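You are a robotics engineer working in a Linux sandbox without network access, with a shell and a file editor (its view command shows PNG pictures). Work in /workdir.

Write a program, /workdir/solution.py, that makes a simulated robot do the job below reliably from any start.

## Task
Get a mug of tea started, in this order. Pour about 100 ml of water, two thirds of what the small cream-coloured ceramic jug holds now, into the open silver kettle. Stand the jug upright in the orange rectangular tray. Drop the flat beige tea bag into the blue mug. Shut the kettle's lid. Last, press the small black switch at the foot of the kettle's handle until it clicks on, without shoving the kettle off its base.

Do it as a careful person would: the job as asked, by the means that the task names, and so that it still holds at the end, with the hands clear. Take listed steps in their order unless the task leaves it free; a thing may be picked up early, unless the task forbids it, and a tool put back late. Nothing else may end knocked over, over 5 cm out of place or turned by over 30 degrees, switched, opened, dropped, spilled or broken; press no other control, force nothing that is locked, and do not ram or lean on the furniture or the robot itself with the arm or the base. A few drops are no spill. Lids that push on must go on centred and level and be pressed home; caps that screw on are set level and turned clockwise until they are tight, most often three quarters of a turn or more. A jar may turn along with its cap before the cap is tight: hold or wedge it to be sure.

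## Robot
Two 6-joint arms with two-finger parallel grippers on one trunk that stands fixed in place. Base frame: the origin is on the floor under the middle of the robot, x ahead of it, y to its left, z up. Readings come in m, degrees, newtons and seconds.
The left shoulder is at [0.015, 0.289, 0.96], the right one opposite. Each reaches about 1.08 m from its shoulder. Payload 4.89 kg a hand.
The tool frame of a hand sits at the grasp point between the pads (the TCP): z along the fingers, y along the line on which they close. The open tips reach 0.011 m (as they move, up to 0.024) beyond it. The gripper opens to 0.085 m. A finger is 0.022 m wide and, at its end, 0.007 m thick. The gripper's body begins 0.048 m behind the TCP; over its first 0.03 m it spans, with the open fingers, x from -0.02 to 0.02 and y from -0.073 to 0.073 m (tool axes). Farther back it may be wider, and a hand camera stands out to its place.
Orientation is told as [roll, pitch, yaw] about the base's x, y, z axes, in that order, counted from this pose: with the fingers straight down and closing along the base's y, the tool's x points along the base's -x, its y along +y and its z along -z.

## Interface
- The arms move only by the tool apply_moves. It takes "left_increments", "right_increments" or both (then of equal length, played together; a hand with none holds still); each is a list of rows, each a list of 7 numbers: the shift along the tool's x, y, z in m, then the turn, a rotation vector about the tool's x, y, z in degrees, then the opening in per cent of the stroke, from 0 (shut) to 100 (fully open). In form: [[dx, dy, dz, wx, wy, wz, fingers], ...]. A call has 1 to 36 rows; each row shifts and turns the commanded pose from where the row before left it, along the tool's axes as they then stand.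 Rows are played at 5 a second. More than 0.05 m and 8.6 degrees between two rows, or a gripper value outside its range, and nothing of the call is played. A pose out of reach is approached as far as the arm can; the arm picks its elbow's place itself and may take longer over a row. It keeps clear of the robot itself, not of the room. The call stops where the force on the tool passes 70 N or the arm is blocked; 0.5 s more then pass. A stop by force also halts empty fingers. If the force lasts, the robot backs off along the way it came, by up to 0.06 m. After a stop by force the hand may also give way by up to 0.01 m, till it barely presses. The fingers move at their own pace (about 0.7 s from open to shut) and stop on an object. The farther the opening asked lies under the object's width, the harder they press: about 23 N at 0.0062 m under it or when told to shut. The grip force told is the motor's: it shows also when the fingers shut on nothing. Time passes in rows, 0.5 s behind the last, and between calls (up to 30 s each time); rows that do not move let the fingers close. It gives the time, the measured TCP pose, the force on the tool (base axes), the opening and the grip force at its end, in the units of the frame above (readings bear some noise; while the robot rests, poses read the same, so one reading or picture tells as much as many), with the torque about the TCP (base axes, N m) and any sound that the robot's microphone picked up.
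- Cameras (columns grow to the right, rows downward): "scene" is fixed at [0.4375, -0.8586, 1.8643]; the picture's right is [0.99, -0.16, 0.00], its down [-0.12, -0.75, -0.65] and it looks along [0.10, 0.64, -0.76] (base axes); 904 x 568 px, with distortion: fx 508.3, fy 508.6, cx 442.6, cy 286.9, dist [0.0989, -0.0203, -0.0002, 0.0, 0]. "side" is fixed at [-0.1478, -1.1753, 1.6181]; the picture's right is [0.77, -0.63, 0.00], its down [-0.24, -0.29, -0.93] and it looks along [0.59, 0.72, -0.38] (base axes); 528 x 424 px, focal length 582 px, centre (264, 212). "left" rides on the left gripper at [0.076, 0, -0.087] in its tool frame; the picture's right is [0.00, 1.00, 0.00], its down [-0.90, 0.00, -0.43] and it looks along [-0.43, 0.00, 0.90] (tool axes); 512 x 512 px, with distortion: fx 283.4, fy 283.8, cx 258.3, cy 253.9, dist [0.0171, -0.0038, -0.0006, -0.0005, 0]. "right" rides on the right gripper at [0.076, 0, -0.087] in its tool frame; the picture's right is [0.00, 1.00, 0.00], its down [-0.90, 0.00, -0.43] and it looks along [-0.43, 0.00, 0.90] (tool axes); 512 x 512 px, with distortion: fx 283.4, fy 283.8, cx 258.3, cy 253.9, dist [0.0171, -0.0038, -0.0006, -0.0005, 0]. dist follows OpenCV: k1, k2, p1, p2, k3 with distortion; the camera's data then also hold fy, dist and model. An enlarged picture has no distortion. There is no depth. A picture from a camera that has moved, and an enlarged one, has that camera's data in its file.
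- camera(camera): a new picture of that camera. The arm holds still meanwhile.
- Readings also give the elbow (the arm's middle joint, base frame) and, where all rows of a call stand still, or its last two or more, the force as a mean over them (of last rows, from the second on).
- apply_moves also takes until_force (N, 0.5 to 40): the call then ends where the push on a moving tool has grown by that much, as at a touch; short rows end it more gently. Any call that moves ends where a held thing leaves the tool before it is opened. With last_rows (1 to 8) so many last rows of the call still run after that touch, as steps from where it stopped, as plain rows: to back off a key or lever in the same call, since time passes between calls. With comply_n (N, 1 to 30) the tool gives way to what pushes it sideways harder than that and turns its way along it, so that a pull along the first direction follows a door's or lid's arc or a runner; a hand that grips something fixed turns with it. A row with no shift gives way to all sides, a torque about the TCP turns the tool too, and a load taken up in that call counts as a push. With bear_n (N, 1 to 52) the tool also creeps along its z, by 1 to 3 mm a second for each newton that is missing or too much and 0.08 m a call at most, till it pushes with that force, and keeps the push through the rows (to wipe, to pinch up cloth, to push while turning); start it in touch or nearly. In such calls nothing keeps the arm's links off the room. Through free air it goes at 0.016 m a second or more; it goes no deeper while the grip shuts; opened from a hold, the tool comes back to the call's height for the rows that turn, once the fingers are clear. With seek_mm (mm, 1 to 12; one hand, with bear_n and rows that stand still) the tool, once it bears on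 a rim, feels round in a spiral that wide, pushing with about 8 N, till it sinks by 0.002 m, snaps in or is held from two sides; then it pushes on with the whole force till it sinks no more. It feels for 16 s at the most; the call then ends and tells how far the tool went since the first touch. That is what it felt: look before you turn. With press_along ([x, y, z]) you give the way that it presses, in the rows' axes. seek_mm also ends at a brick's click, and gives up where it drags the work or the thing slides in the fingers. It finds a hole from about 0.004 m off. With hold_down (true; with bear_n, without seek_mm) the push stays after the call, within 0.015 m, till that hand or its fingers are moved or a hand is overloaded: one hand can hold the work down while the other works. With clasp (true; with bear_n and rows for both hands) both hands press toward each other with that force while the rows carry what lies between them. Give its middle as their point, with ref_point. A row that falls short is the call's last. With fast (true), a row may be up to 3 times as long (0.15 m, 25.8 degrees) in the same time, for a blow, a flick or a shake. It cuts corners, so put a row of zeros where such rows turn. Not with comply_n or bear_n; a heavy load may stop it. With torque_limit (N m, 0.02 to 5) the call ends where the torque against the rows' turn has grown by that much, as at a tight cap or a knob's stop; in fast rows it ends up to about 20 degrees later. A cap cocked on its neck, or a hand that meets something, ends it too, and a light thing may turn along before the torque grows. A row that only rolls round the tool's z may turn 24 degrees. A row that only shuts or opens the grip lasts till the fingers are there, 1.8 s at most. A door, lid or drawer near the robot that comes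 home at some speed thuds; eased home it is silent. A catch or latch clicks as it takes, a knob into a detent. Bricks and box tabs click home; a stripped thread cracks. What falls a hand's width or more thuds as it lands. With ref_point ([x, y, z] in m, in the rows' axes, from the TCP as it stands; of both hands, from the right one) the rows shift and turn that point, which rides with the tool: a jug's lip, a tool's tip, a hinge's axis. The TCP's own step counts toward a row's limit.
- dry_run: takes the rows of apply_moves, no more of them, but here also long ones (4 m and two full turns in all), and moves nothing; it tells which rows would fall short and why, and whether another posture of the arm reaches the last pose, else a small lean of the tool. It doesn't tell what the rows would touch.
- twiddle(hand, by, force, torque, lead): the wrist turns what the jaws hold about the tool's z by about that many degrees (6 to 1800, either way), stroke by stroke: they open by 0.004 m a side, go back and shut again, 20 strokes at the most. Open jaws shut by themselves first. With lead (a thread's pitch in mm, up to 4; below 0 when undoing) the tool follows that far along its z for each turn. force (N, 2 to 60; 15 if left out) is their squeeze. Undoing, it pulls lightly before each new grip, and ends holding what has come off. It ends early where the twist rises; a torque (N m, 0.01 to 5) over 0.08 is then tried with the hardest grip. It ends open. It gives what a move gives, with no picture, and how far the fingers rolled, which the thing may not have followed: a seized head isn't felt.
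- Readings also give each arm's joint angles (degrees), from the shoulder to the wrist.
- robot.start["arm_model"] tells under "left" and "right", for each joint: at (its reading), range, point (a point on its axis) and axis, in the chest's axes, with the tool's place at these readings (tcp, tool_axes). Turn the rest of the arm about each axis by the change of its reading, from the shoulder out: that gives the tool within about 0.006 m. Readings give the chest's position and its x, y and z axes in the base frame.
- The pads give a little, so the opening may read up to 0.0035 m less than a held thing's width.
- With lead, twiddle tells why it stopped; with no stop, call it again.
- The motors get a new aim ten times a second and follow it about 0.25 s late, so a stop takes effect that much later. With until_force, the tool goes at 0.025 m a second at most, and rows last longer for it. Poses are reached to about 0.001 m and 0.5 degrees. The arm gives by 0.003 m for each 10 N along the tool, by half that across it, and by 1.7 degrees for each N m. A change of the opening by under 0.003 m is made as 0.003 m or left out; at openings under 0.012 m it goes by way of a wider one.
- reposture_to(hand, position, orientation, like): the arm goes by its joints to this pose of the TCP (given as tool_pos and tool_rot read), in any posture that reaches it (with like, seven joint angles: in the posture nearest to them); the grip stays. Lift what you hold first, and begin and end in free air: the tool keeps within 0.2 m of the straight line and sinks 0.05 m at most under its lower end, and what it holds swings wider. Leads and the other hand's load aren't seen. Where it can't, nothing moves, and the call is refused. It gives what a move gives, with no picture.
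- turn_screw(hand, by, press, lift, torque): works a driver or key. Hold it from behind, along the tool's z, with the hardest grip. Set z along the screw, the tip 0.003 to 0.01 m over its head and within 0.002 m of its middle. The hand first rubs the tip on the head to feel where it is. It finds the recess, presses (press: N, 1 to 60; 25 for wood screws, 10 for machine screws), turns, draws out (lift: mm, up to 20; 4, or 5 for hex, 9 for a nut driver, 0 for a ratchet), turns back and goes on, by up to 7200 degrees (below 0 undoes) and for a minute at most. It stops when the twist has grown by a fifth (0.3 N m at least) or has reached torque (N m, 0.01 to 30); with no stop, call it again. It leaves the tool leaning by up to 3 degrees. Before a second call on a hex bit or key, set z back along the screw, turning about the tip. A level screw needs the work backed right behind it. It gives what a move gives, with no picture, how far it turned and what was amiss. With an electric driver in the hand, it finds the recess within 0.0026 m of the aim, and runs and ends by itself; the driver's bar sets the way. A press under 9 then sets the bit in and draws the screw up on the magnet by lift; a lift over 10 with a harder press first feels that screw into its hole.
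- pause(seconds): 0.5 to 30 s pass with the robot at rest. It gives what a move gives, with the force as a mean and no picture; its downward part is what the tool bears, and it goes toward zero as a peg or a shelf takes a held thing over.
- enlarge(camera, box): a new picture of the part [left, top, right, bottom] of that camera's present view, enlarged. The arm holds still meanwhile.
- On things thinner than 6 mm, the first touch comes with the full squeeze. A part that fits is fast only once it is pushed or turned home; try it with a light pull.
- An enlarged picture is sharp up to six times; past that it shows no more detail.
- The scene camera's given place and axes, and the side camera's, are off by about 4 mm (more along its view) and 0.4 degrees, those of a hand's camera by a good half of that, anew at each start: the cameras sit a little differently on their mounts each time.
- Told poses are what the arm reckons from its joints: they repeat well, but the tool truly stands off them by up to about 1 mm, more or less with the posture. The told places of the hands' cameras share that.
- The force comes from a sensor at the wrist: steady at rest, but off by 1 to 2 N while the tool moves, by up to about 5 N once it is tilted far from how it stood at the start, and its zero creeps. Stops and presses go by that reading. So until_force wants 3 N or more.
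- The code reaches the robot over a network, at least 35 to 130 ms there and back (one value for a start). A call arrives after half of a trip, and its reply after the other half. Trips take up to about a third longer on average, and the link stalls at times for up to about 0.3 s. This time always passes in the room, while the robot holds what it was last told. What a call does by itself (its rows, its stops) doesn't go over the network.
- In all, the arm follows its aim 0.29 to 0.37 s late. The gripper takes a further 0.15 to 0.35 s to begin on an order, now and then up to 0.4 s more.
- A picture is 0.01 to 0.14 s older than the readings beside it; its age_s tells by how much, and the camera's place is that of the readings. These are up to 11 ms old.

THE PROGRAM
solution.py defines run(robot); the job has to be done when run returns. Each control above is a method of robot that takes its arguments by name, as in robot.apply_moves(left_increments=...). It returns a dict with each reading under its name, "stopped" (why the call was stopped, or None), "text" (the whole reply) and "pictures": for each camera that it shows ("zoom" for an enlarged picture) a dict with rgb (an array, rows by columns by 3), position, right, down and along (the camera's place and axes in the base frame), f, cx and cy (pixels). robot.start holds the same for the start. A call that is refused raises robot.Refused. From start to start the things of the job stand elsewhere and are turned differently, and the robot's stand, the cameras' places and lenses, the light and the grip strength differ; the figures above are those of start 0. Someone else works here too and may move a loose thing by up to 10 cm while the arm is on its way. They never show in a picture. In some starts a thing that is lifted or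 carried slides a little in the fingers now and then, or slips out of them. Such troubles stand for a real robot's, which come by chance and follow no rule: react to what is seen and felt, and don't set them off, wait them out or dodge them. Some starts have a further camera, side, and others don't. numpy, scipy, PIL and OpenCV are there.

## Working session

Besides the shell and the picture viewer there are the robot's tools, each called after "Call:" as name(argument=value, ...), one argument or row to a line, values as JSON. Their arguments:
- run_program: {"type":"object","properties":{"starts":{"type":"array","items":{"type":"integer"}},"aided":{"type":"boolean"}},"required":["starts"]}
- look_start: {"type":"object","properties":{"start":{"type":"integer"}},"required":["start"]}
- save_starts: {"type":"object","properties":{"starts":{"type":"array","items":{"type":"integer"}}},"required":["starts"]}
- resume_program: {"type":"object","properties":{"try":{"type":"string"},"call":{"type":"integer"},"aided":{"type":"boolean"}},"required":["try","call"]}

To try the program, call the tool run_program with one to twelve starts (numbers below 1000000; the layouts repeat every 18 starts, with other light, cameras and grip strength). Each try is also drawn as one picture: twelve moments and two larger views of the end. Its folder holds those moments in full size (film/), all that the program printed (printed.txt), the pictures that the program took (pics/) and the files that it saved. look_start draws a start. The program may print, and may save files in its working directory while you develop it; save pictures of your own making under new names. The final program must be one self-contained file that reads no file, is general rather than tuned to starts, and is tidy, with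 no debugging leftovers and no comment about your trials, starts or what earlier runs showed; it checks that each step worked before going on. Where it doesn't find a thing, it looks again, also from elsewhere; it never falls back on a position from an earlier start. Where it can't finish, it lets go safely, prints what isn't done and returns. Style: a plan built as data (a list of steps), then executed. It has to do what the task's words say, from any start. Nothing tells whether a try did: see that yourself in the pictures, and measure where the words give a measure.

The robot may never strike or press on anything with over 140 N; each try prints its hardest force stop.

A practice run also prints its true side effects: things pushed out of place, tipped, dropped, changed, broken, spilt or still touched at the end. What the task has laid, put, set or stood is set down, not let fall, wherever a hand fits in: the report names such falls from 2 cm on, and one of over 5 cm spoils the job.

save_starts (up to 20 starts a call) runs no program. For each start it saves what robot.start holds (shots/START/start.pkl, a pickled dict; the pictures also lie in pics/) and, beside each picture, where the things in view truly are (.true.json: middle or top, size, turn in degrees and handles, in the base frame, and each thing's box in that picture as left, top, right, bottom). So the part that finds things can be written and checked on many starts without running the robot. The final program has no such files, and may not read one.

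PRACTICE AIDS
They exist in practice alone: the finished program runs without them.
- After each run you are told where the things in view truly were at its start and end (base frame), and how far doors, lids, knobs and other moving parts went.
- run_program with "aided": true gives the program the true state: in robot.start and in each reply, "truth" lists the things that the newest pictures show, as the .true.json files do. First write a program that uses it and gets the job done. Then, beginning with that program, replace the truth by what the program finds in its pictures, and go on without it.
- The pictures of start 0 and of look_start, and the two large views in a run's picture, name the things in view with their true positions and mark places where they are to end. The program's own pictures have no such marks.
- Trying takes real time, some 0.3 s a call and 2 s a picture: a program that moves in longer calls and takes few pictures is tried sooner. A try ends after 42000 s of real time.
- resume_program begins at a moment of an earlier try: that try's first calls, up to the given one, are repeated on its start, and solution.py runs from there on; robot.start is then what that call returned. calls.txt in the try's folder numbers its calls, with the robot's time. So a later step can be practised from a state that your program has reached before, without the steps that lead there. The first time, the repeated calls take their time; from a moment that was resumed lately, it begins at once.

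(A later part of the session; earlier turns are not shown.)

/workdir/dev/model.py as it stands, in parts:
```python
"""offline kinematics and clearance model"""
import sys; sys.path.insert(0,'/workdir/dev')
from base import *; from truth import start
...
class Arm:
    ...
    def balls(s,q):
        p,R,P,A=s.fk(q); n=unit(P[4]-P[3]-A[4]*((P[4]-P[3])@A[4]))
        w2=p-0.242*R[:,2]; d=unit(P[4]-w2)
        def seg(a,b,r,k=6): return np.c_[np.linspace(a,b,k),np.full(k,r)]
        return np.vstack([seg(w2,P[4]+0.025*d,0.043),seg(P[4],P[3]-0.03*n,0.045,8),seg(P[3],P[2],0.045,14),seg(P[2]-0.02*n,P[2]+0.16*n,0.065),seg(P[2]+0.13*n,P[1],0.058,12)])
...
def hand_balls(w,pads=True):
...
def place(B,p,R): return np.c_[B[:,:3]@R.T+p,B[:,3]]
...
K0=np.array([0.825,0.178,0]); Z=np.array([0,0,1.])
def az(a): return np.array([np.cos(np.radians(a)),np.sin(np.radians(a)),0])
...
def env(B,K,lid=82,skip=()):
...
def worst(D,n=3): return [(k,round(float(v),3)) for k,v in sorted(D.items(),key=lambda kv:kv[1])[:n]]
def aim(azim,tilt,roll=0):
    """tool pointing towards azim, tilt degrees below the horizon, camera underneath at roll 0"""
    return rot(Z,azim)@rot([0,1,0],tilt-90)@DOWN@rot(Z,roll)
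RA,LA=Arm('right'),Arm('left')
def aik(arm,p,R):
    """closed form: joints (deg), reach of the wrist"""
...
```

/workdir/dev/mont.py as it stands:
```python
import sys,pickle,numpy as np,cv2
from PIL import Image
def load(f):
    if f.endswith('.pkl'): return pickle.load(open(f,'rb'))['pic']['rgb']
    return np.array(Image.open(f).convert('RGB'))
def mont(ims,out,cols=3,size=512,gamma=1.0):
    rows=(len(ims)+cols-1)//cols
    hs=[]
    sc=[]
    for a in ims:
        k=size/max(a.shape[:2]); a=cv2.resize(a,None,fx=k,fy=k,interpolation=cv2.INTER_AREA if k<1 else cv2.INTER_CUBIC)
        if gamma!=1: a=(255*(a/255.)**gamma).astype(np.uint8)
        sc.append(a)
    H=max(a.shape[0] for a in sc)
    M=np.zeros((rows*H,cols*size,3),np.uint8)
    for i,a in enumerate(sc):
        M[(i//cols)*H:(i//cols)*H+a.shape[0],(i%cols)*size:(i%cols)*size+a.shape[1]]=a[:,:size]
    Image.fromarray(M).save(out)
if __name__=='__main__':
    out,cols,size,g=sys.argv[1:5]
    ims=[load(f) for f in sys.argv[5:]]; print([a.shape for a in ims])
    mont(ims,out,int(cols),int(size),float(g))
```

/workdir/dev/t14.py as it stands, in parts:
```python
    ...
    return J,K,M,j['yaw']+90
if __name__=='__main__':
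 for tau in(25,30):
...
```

View /workdir/view/a.png

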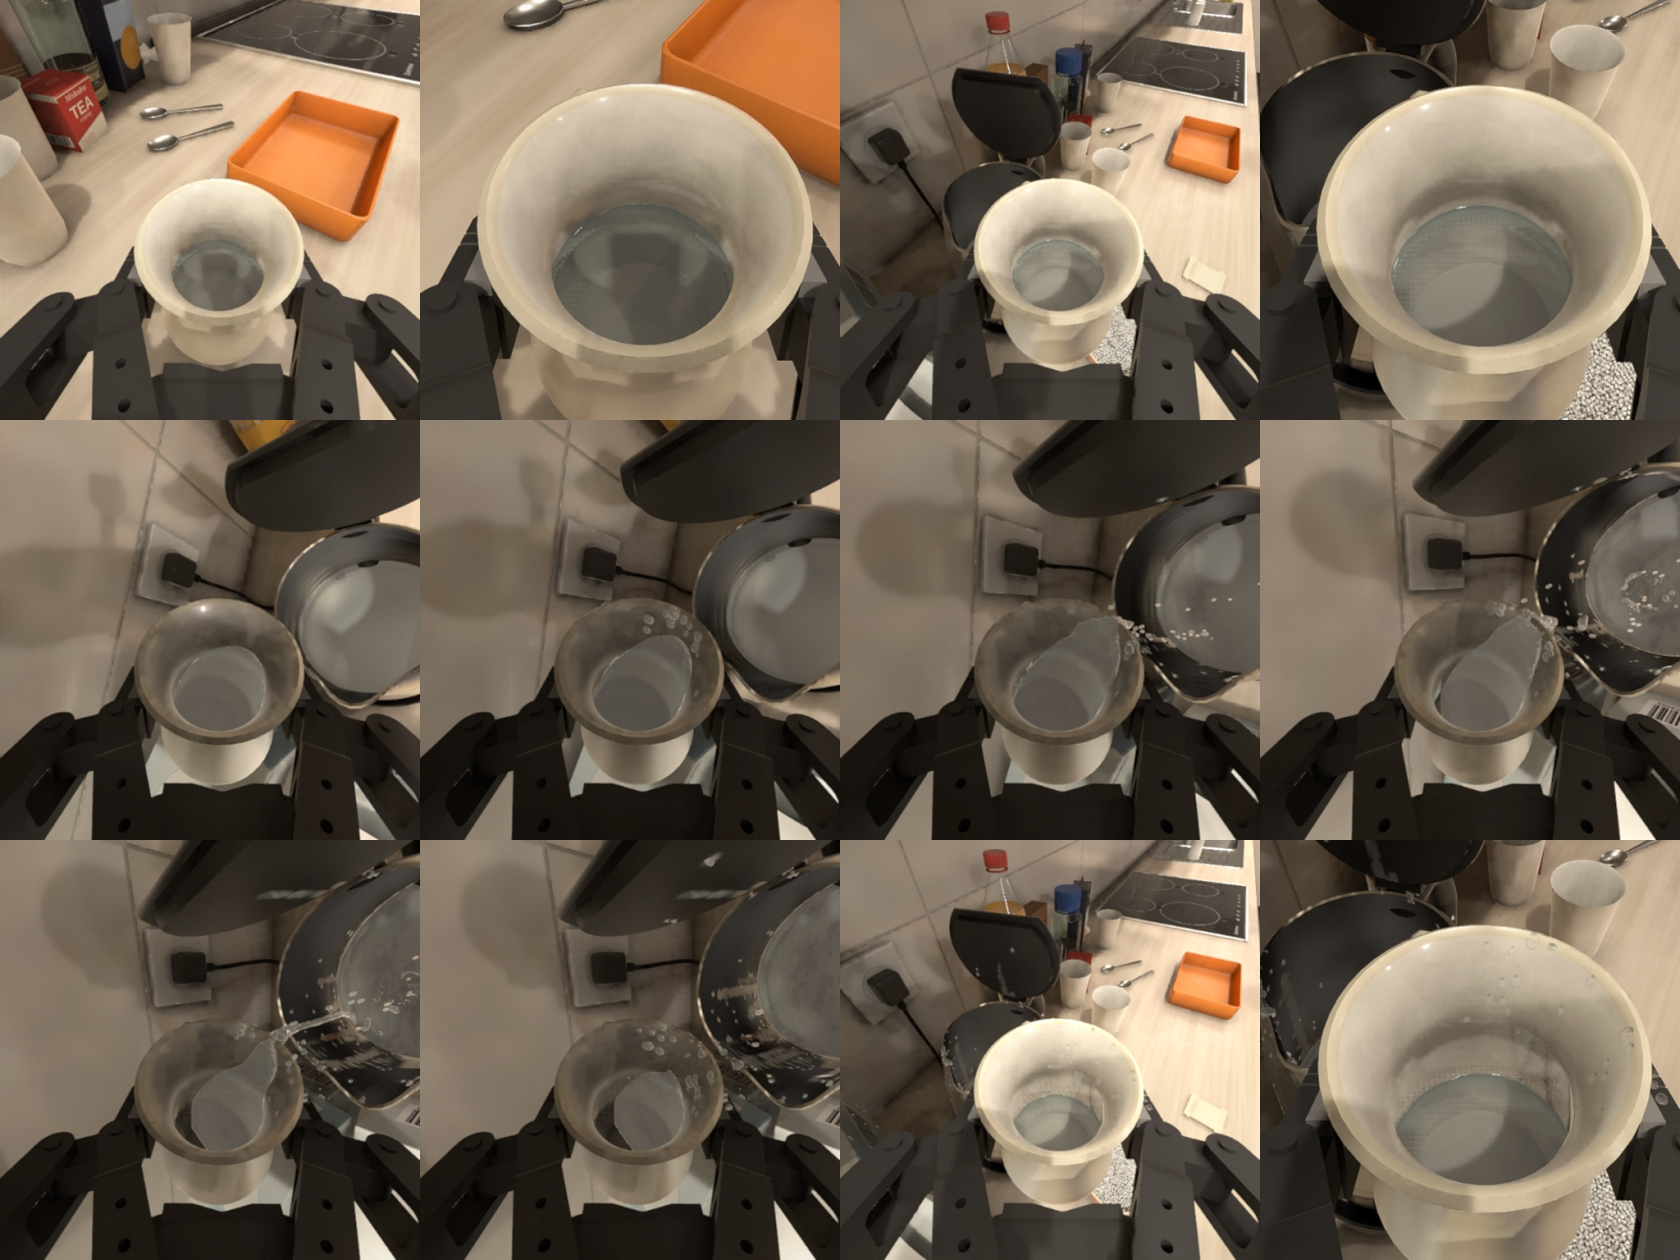

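View /workdir/view/b.png

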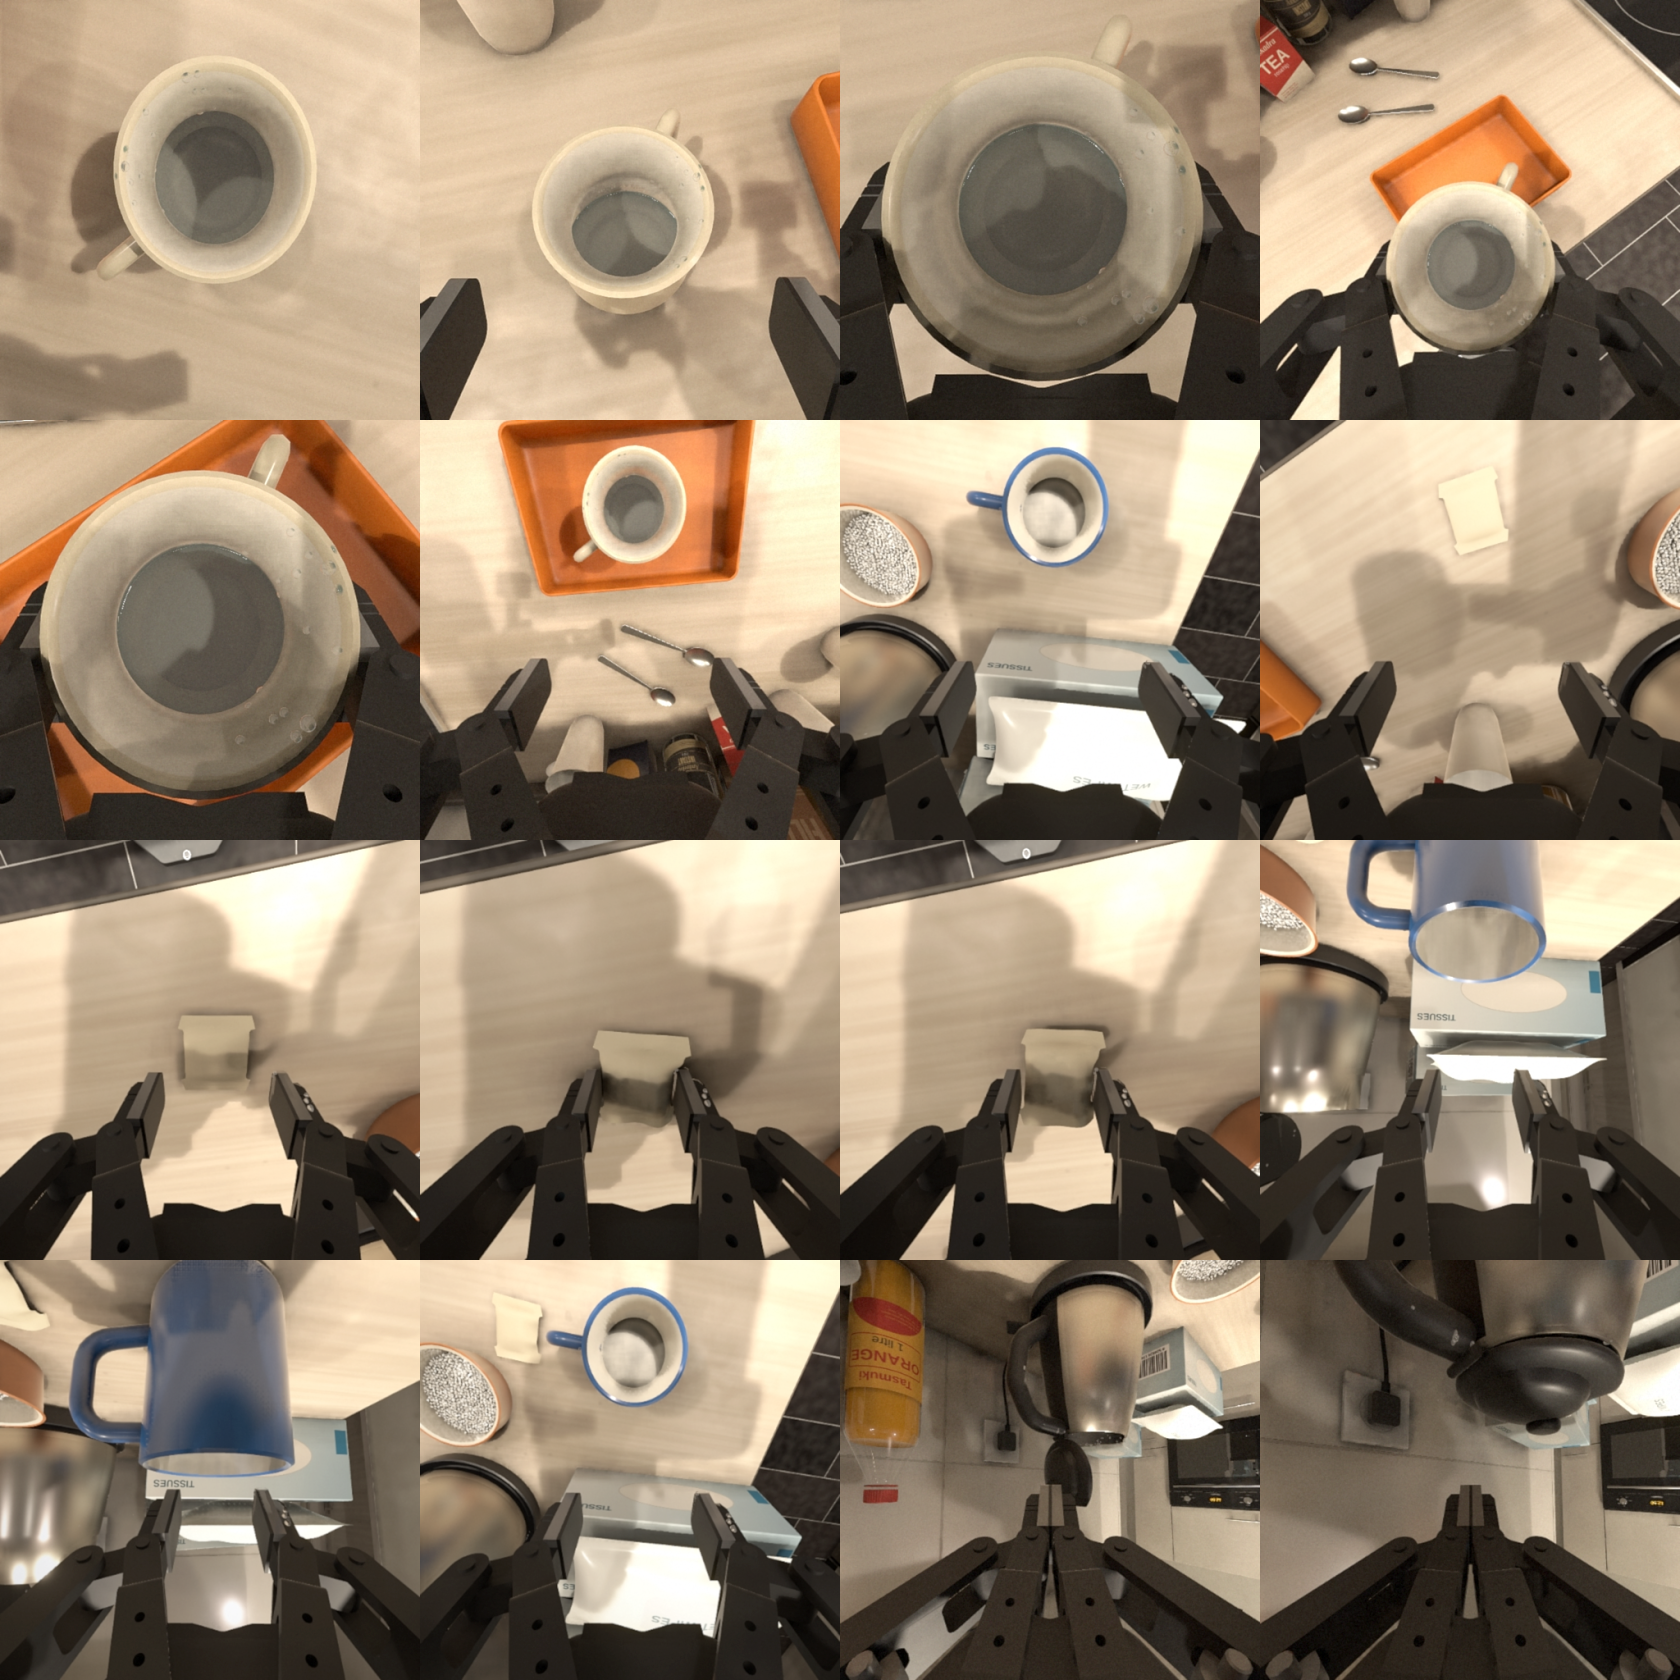

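```bash
cd /workdir; R=runs/006_start12; python3 - <<'E'
import sys,pickle,glob,cv2,numpy as np
sys.path.insert(0,'dev'); from mont import *
R='runs/006_start12/'
ims=[load(glob.glob(R+'%03d*'%n)[0]) for n in(15,23,29)]
ims+=[load(glob.glob(R+'%03d*'%n)[0])[130:430,200:500] for n in(18,20,21)]
mont(ims,'view/a.png',3,600,0.75)
E
```

```text
(no output)
```

View /workdir/view/a.png

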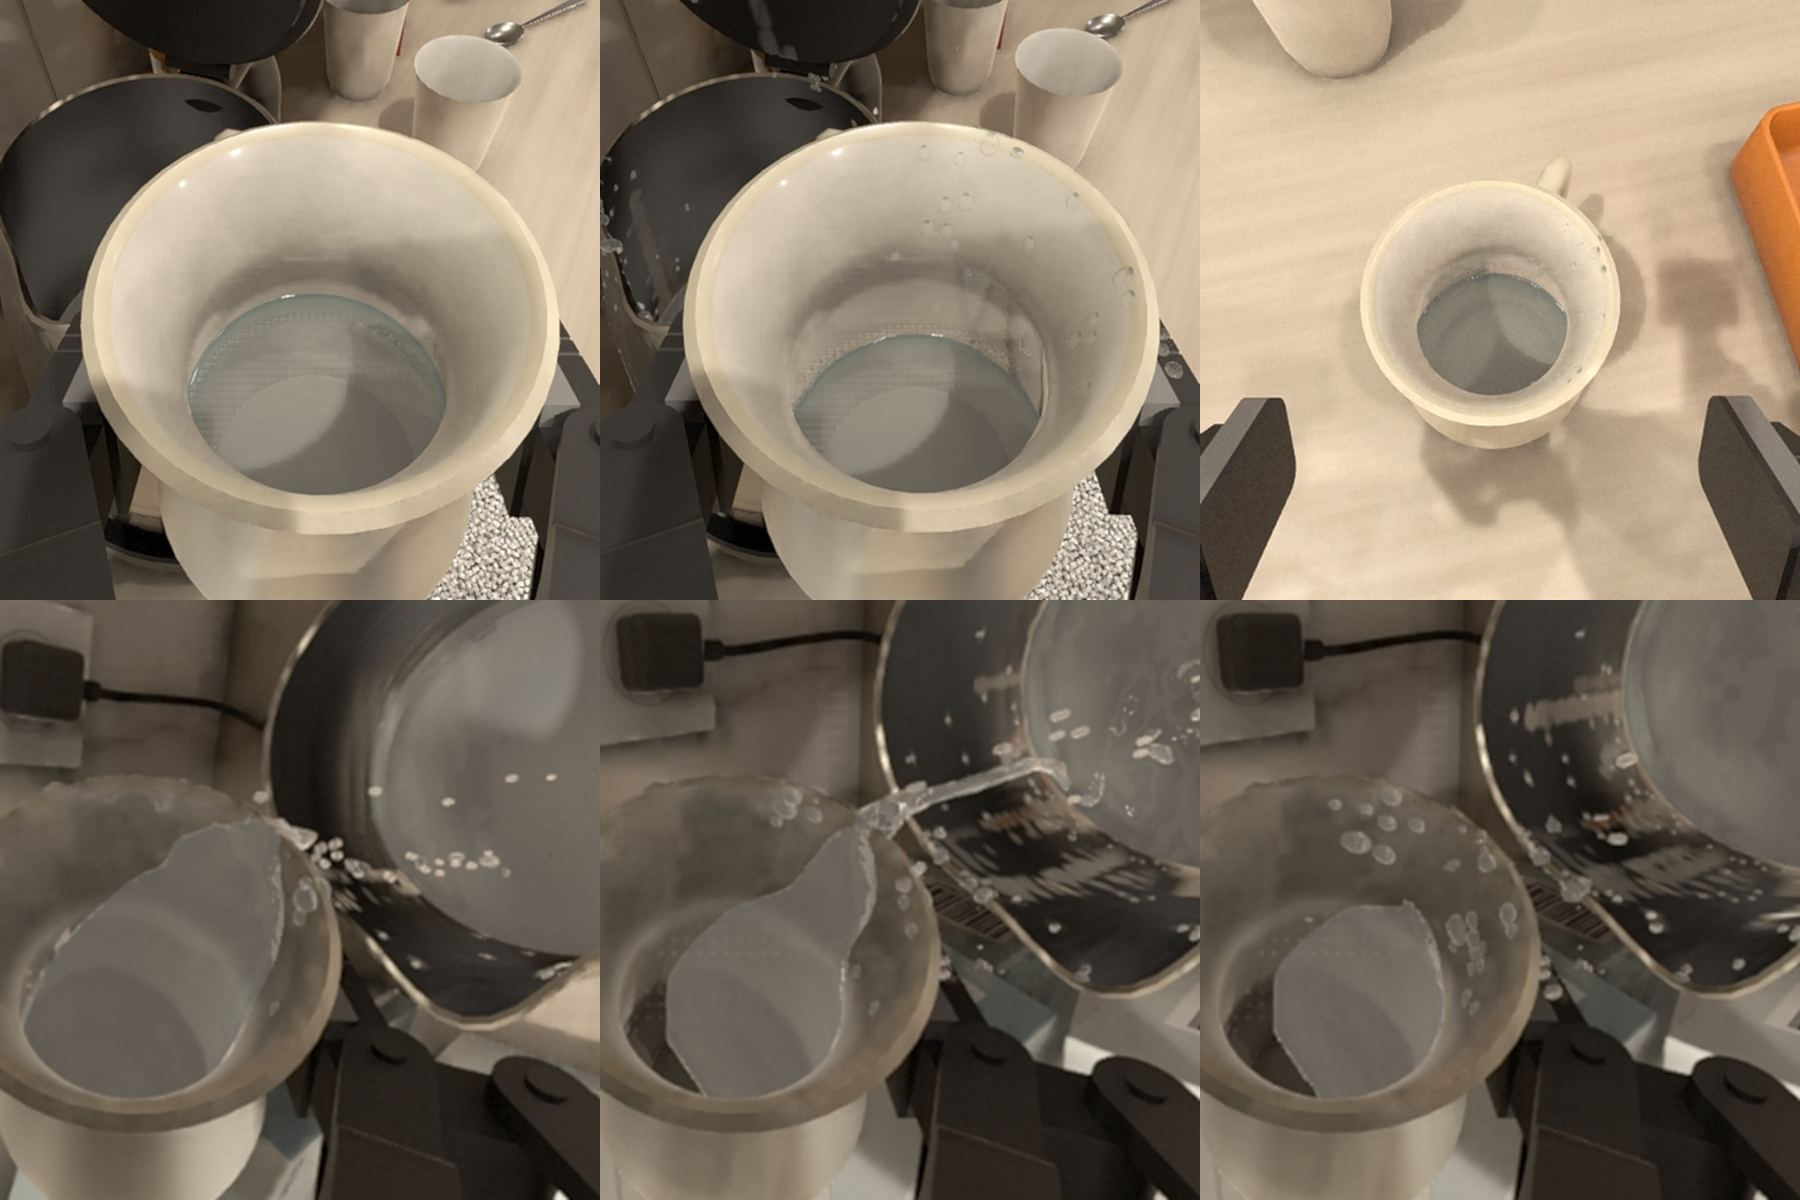

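```bash
cd /workdir; cat > dev/chan.py <<'E'
import sys,pickle,glob,cv2,numpy as np
sys.path.insert(0,'/workdir/dev'); from mont import *
def chans(a,s=1.0):
    L=np.log(cv2.GaussianBlur(a.astype(np.float32),(0,0),s)+8)
    g=L[...,1]-(L[...,0]+L[...,2])/2; w=L[...,0]-L[...,2]
    f=lambda x,k:np.repeat(np.clip(128+(x-np.median(x))*k,0,255).astype(np.uint8)[...,None],3,2)
    return f(g,1800),f(w,600)
if __name__=='__main__':
    ims=[load(f) for f in sys.argv[1:]]
    C=[chans(a) for a in ims]
    mont(ims+[c[0] for c in C]+[c[1] for c in C],'/workdir/view/a.png',len(ims),min(420,1900//len(ims)))
E
R=runs/006_start12; python3 dev/chan.py $R/000* $R/001* $R/005* $R/023* $R/038*
```

```text
(no output)
```

View /workdir/view/a.png

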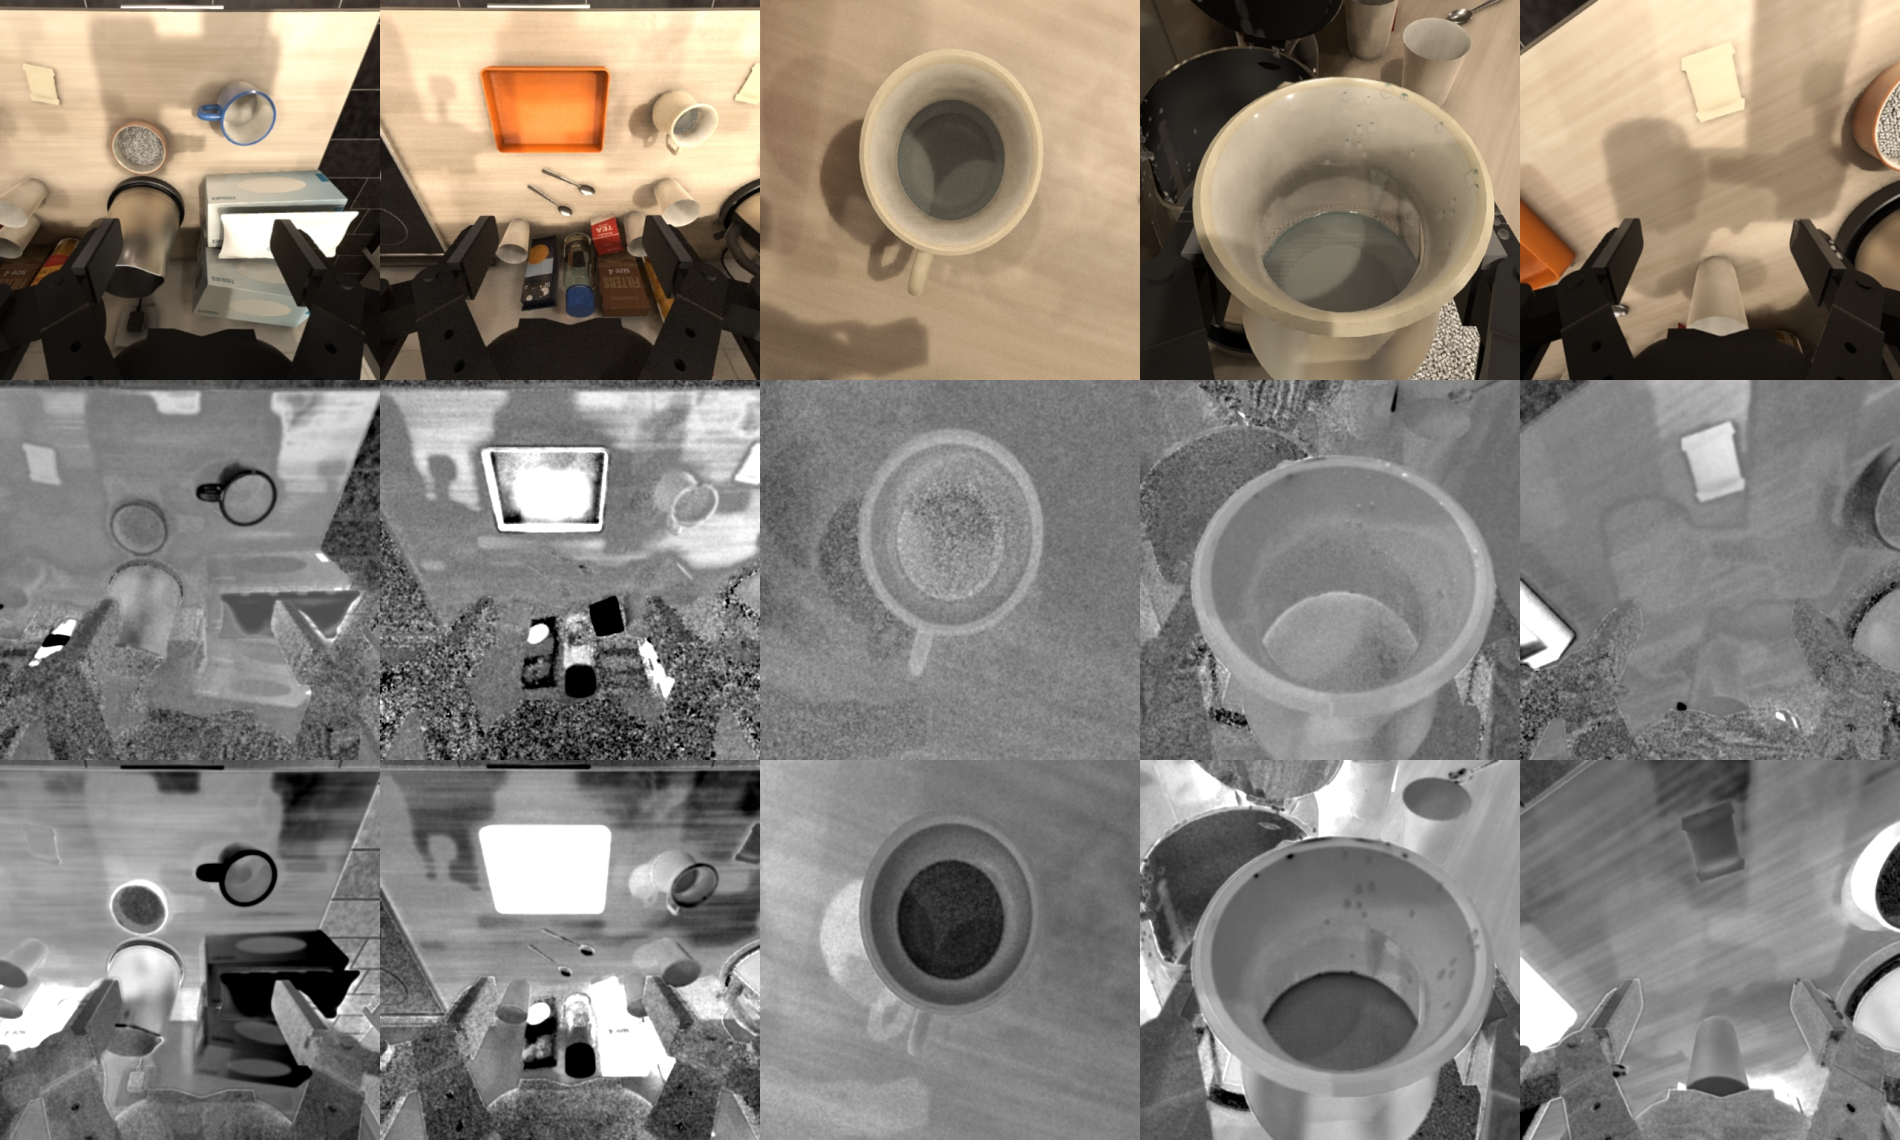

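```bash
cd /workdir; R=runs/006_start12; python3 dev/mont.py view/a.png 3 600 0.55 $R/04[6-8]_*.pkl $R/05[0-2]_*.pkl; grep -n "" $R/calls.txt | sed -n '95,125p' | tr '\n' ';'
```

```text
[(512, 512, 3), (512, 512, 3), (512, 512, 3), (512, 512, 3), (512, 512, 3), (512, 512, 3)]
95:95 151.0 s enlarge;96:96 152.4 s apply_moves;97:97 156.3 s apply_moves;98:98 158.0 s apply_moves;99:99 159.8 s apply_moves;100:100 161.2 s apply_moves;101:101 166.8 s apply_moves;102:102 167.8 s apply_moves;103:103 167.9 s camera;104:104 168.1 s enlarge;105:105 169.1 s apply_moves;106:106 171.8 s apply_moves;107:107 174.4 s apply_moves;108:108 174.6 s camera;109:109 177.3 s apply_moves;110:110 178.7 s apply_moves;111:111 178.8 s camera;112:112 180.8 s apply_moves;113:113 182.2 s apply_moves;114:114 182.3 s camera;115:115 183.9 s apply_moves;116:116 187.6 s apply_moves;117:117 188.7 s apply_moves;118:118 190.5 s apply_moves;119:119 190.6 s camera;120:120 192.2 s apply_moves;121:121 192.4 s camera;122:122 194.2 s apply_moves;123:123 196.7 s apply_moves;124:124 197.7 s apply_moves;125:125 197.8 s camera;
```

View /workdir/view/a.png

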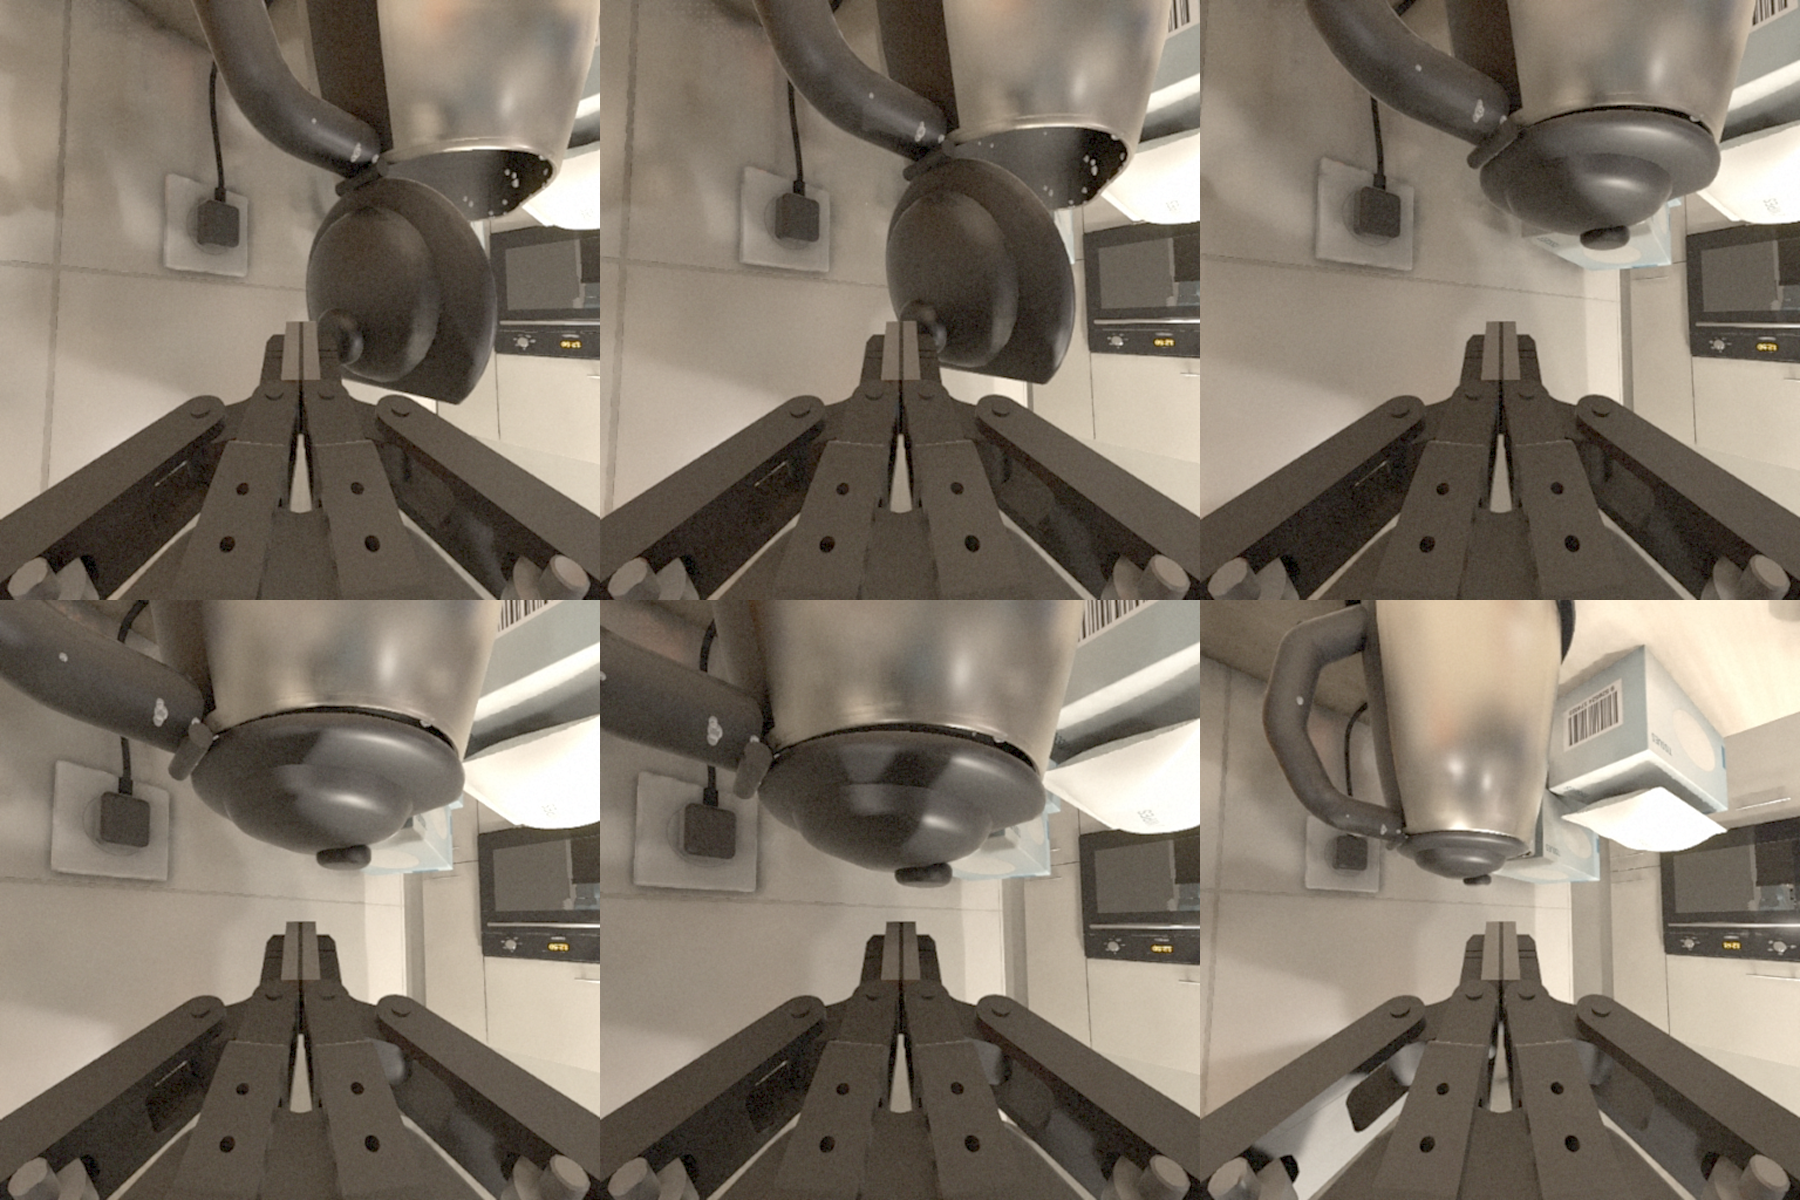

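```bash
cd /workdir/dev; cat t4c.py; timeout 500 python3 t4c.py | tail -20
```

```text
from model import *
from scipy.optimize import minimize
import sys
S=az(-54); SW=az(36)
rng=np.random.default_rng(int(sys.argv[1]))
HBs={w:hand_balls(w) for w in (0,0.02,0.04,0.06,0.085)}
def pose(x,w):
    a,tilt,roll,r,l=x; HB=HBs[w]
    R=aim(a,tilt,roll); B=place(HB,np.zeros(3),R)
    zt=HB[:,2].max(); tip=B[HB[:,2]>zt-0.001]; lo=tip[:,2]-tip[:,3]; wt=np.exp(-(lo-lo.min())/0.0007); c=wt@tip[:,:3]/wt.sum()
    p=K0+r*S+l*SW+0.955*Z-np.r_[c[:2],lo.min()]
    return p,R
def ev(x,w,K,full=False):
    x=np.array(x); xc=x.copy(); xc[3]=np.clip(x[3],0.106,0.118); xc[4]=np.clip(x[4],-0.006,0.006)
    p,R=pose(xc,w); D=env(place(HBs[w],p,R),K0)
    q,e=RA.ik(p+np.r_[K,0]-K0,R,[20,50,60,130,60,0],it=25) if False else ikfree(p+np.r_[K,0]-K0,R)
    for k,v in env(RA.balls(q),K).items(): D[k]=min(D[k],v)
    sc=min(D.values())-3*max(e-3e-4,0)-0.0005*max(0,18-q[2])-np.abs(x-xc).sum()
    return (sc,worst(D),q,e,xc) if full else -sc
RA.rng[5]=[-400,400]
def ikfree(p,R):
    q0=np.array([15,55,55,135,50,0.]); R1=RA.fk(q0)[1]; M=R1.T@R; q0[5]+=np.degrees(np.arctan2(M[1,0]-M[0,1],M[0,0]+M[1,1]))
    return RA.ik(p,R,q0,it=20)
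for K,w in [(K,w) for K in eval(sys.argv[2]) for w in (0,0.02,0.085)]:
    c=[]
    for i in range(400):
        x=[rng.uniform(10,110),rng.uniform(15,65),rng.uniform(-180,180),0.117,0.003]; c.append((ev(x,w,K),x))
    c.sort(key=lambda t:t[0])
    for _,x in c[:3]:
        r=minimize(ev,x,args=(w,K),method='Nelder-Mead',options=dict(maxfev=200,initial_simplex=np.vstack([x,x+np.diag([6,6,15,-0.003,-0.003])])))
        sc,wo,q,e,xc=ev(r.x,w,K,True); print(K,w,xc,round(sc,4),wo,q.round(),flush=True)Traceback (most recent call last):
  File "/workdir/dev/t4c.py", line 5, in <module>
    rng=np.random.default_rng(int(sys.argv[1]))
                                  ~~~~~~~~^^^
IndexError: list index out of range
```

```bash
cd /workdir/dev; cat > t17.py <<'E'
from model import *
import sys
S=az(-54); SW=az(36)
HB=hand_balls(0.0); HB=HB[(np.arange(len(HB))%2==0)|(HB[:,2]>0)]
def pose(a,tilt,roll,r=0.117,l=0.0):
    R=aim(a,tilt,roll)
    cs=np.array([[sx*0.011,sy*0.0075,0.024] for sx in(-1,1) for sy in(-1,1)])@R.T
    w=np.exp(-(cs[:,2]-cs[:,2].min())/0.001); c=w@cs/w.sum()
    return K0+r*S+l*SW+0.955*Z-np.r_[c[:2],cs[:,2].min()],R
KS=[(0.825,0.078),(0.825,0.178),(0.825,0.278),(0.875,0.128),(0.875,0.228),(0.925,0.078)]
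res={K:[] for K in KS}
for a in list(range(0,121,5)):
  for tilt in range(20,71,5):
    p,R=pose(a,tilt,90)
    if min(aik(RA,p+np.r_[K,0]-K0,R)[1] for K in KS)>0.82: continue
    for roll in range(-180,180,15):
        p,R=pose(a,tilt,roll); D=env(place(HB,p,R),K0)
        if min(D.values())<0.002: continue
        for K in KS:
            q,L=aik(RA,p+np.r_[K,0]-K0,R)
            if L>0.812 or abs(q[5])>172: continue
            E=dict(D)
            for k,v in env(RA.balls(q),K).items(): E[k]=min(E[k],v)
            res[K].append((round(min(E.values()),4),a,tilt,roll,round(L,3),worst(E),q.round()))
for K in KS:
    print(K)
    for r in sorted(res[K],key=lambda r:-r[0])[:6]: print('  ',*r)
E
time python3 t17.py
```

```text
(0.825, 0.078)
   0.0125 85 35 -135 0.745 [('bottle', 0.012), ('handle', 0.014), ('kettle', 0.026)] [  4.  56.  49. 118.  36. 151.]
   0.0124 85 35 -180 0.742 [('handle', 0.012), ('bottle', 0.015), ('cup2', 0.025)] [  4.  56.  50. 118.  36. 106.]
   0.0123 85 30 -150 0.734 [('cup2', 0.012), ('bottle', 0.016), ('handle', 0.016)] [  3.  56.  52. 122.  31. 136.]
   0.012 80 30 135 0.717 [('bottle', 0.012), ('cup2', 0.012), ('cup1', 0.012)] [  4.  54.  57. 134.  33.  71.]
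   0.0119 80 30 -150 0.718 [('handle', 0.012), ('cup1', 0.012), ('cup2', 0.012)] [  4.  55.  57. 134.  33. 146.]
   0.0114 85 30 -165 0.731 [('cup2', 0.011), ('handle', 0.015), ('bottle', 0.019)] [  3.  56.  53. 123.  31. 121.]
(0.825, 0.178)
   0.0125 85 35 -135 0.775 [('bottle', 0.012), ('handle', 0.014), ('kettle', 0.026)] [ 11.  63.  37. 122.  38. 161.]
   0.0124 85 35 -180 0.772 [('handle', 0.012), ('bottle', 0.015), ('cup2', 0.025)] [ 11.  63.  38. 122.  38. 116.]
   0.0123 85 30 -150 0.765 [('cup2', 0.012), ('bottle', 0.016), ('handle', 0.016)] [ 10.  63.  41. 128.  33. 148.]
   0.0114 85 30 -165 0.762 [('cup2', 0.011), ('handle', 0.015), ('cup1', 0.018)] [ 10.  62.  42. 129.  33. 133.]
   0.0111 85 30 165 0.769 [('bottle', 0.011), ('cup2', 0.012), ('handle', 0.015)] [ 10.  64.  39. 127.  33. 103.]
   0.0106 80 30 165 0.756 [('cup1', 0.011), ('handle', 0.011), ('cup2', 0.011)] [ 10.  62.  45. 138.  36. 112.]
(0.825, 0.278)
   0.0105 80 30 -165 0.794 [('handle', 0.01), ('cup2', 0.011), ('cup1', 0.012)] [ 17.  71.  27. 137.  40. 151.]
   0.0104 80 30 135 0.795 [('cup2', 0.01), ('bottle', 0.012), ('cup1', 0.012)] [ 17.  72.  26. 136.  40.  91.]
   0.0098 80 30 120 0.792 [('handle', 0.01), ('bottle', 0.011), ('cup1', 0.011)] [ 17.  71.  28. 138.  40.  76.]
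   0.0096 80 30 -150 0.797 [('cup2', 0.01), ('handle', 0.012), ('cup1', 0.012)] [ 17.  72.  26. 136.  40. 166.]
   0.0093 85 35 -165 0.812 [('handle', 0.009), ('bottle', 0.019), ('kettle', 0.023)] [ 17.  76.  13. 118.  41. 141.]
   0.0088 80 35 120 0.798 [('handle', 0.009), ('bottle', 0.012), ('cup1', 0.015)] [ 18.  71.  24. 129.  44.  73.]
(0.875, 0.128)
   0.0125 85 35 -135 0.806 [('bottle', 0.012), ('handle', 0.014), ('kettle', 0.026)] [  7.  72.  19. 107.  37. 156.]
   0.0124 85 35 -180 0.803 [('handle', 0.012), ('bottle', 0.015), ('cup2', 0.025)] [  7.  71.  21. 109.  37. 110.]
   0.0123 85 30 -150 0.796 [('cup2', 0.012), ('bottle', 0.016), ('handle', 0.016)] [  6.  70.  26. 115.  32. 142.]
   0.0114 85 30 -165 0.793 [('cup2', 0.011), ('handle', 0.015), ('bottle', 0.019)] [  6.  69.  28. 116.  32. 127.]
   0.0111 85 30 165 0.8 [('bottle', 0.011), ('cup2', 0.012), ('handle', 0.015)] [  6.  71.  23. 113.  32.  97.]
   0.0104 80 30 -165 0.779 [('cup1', 0.01), ('handle', 0.01), ('cup2', 0.012)] [  7.  66.  35. 128.  34. 136.]
(0.875, 0.228)
   0.0063 75 35 90 0.812 [('handle', 0.006), ('cup1', 0.009), ('bottle', 0.017)] [ 14.  77.  13. 125.  44.  44.]
   0.0056 75 35 120 0.81 [('handle', 0.006), ('cup1', 0.009), ('bottle', 0.02)] [ 14.  75.  15. 126.  45.  75.]
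   0.0052 80 30 105 0.811 [('handle', 0.005), ('cup1', 0.009), ('cup2', 0.01)] [ 13.  78.  13. 126.  37.  56.]
   0.0041 70 35 135 0.803 [('cup1', 0.004), ('handle', 0.006), ('kettle', 0.023)] [ 15.  73.  22. 134.  48.  96.]
   0.0034 75 30 165 0.811 [('cup1', 0.003), ('handle', 0.007), ('cup2', 0.013)] [ 13.  78.  14. 131.  40. 122.]
   0.0032 75 30 90 0.806 [('cup1', 0.003), ('cup2', 0.009), ('handle', 0.009)] [ 13.  76.  19. 134.  40.  47.]
(0.925, 0.078)
   0.0098 80 30 120 0.811 [('handle', 0.01), ('bottle', 0.011), ('cup2', 0.012)] [  3.  76.  14. 111.  33.  55.]
   0.0076 75 35 135 0.808 [('handle', 0.008), ('cup1', 0.017), ('bottle', 0.022)] [  4.  73.  17. 116.  39.  76.]
   0.0063 75 35 90 0.807 [('handle', 0.006), ('cup1', 0.015), ('bottle', 0.017)] [  4.  74.  18. 116.  39.  31.]
   0.0056 70 35 135 0.795 [('handle', 0.006), ('cup1', 0.011), ('kettle', 0.023)] [  5.  70.  27. 127.  42.  84.]
   0.0056 75 35 -135 0.812 [('handle', 0.006), ('cup1', 0.016), ('bottle', 0.017)] [  4.  76.  13. 114.  39. 166.]
   0.0056 75 35 120 0.804 [('handle', 0.006), ('cup1', 0.017), ('bottle', 0.02)] [  4.  72.  20. 118.  39.  62.]
real	0m9.080s
user	0m9.230s
sys	0m0.040s
```

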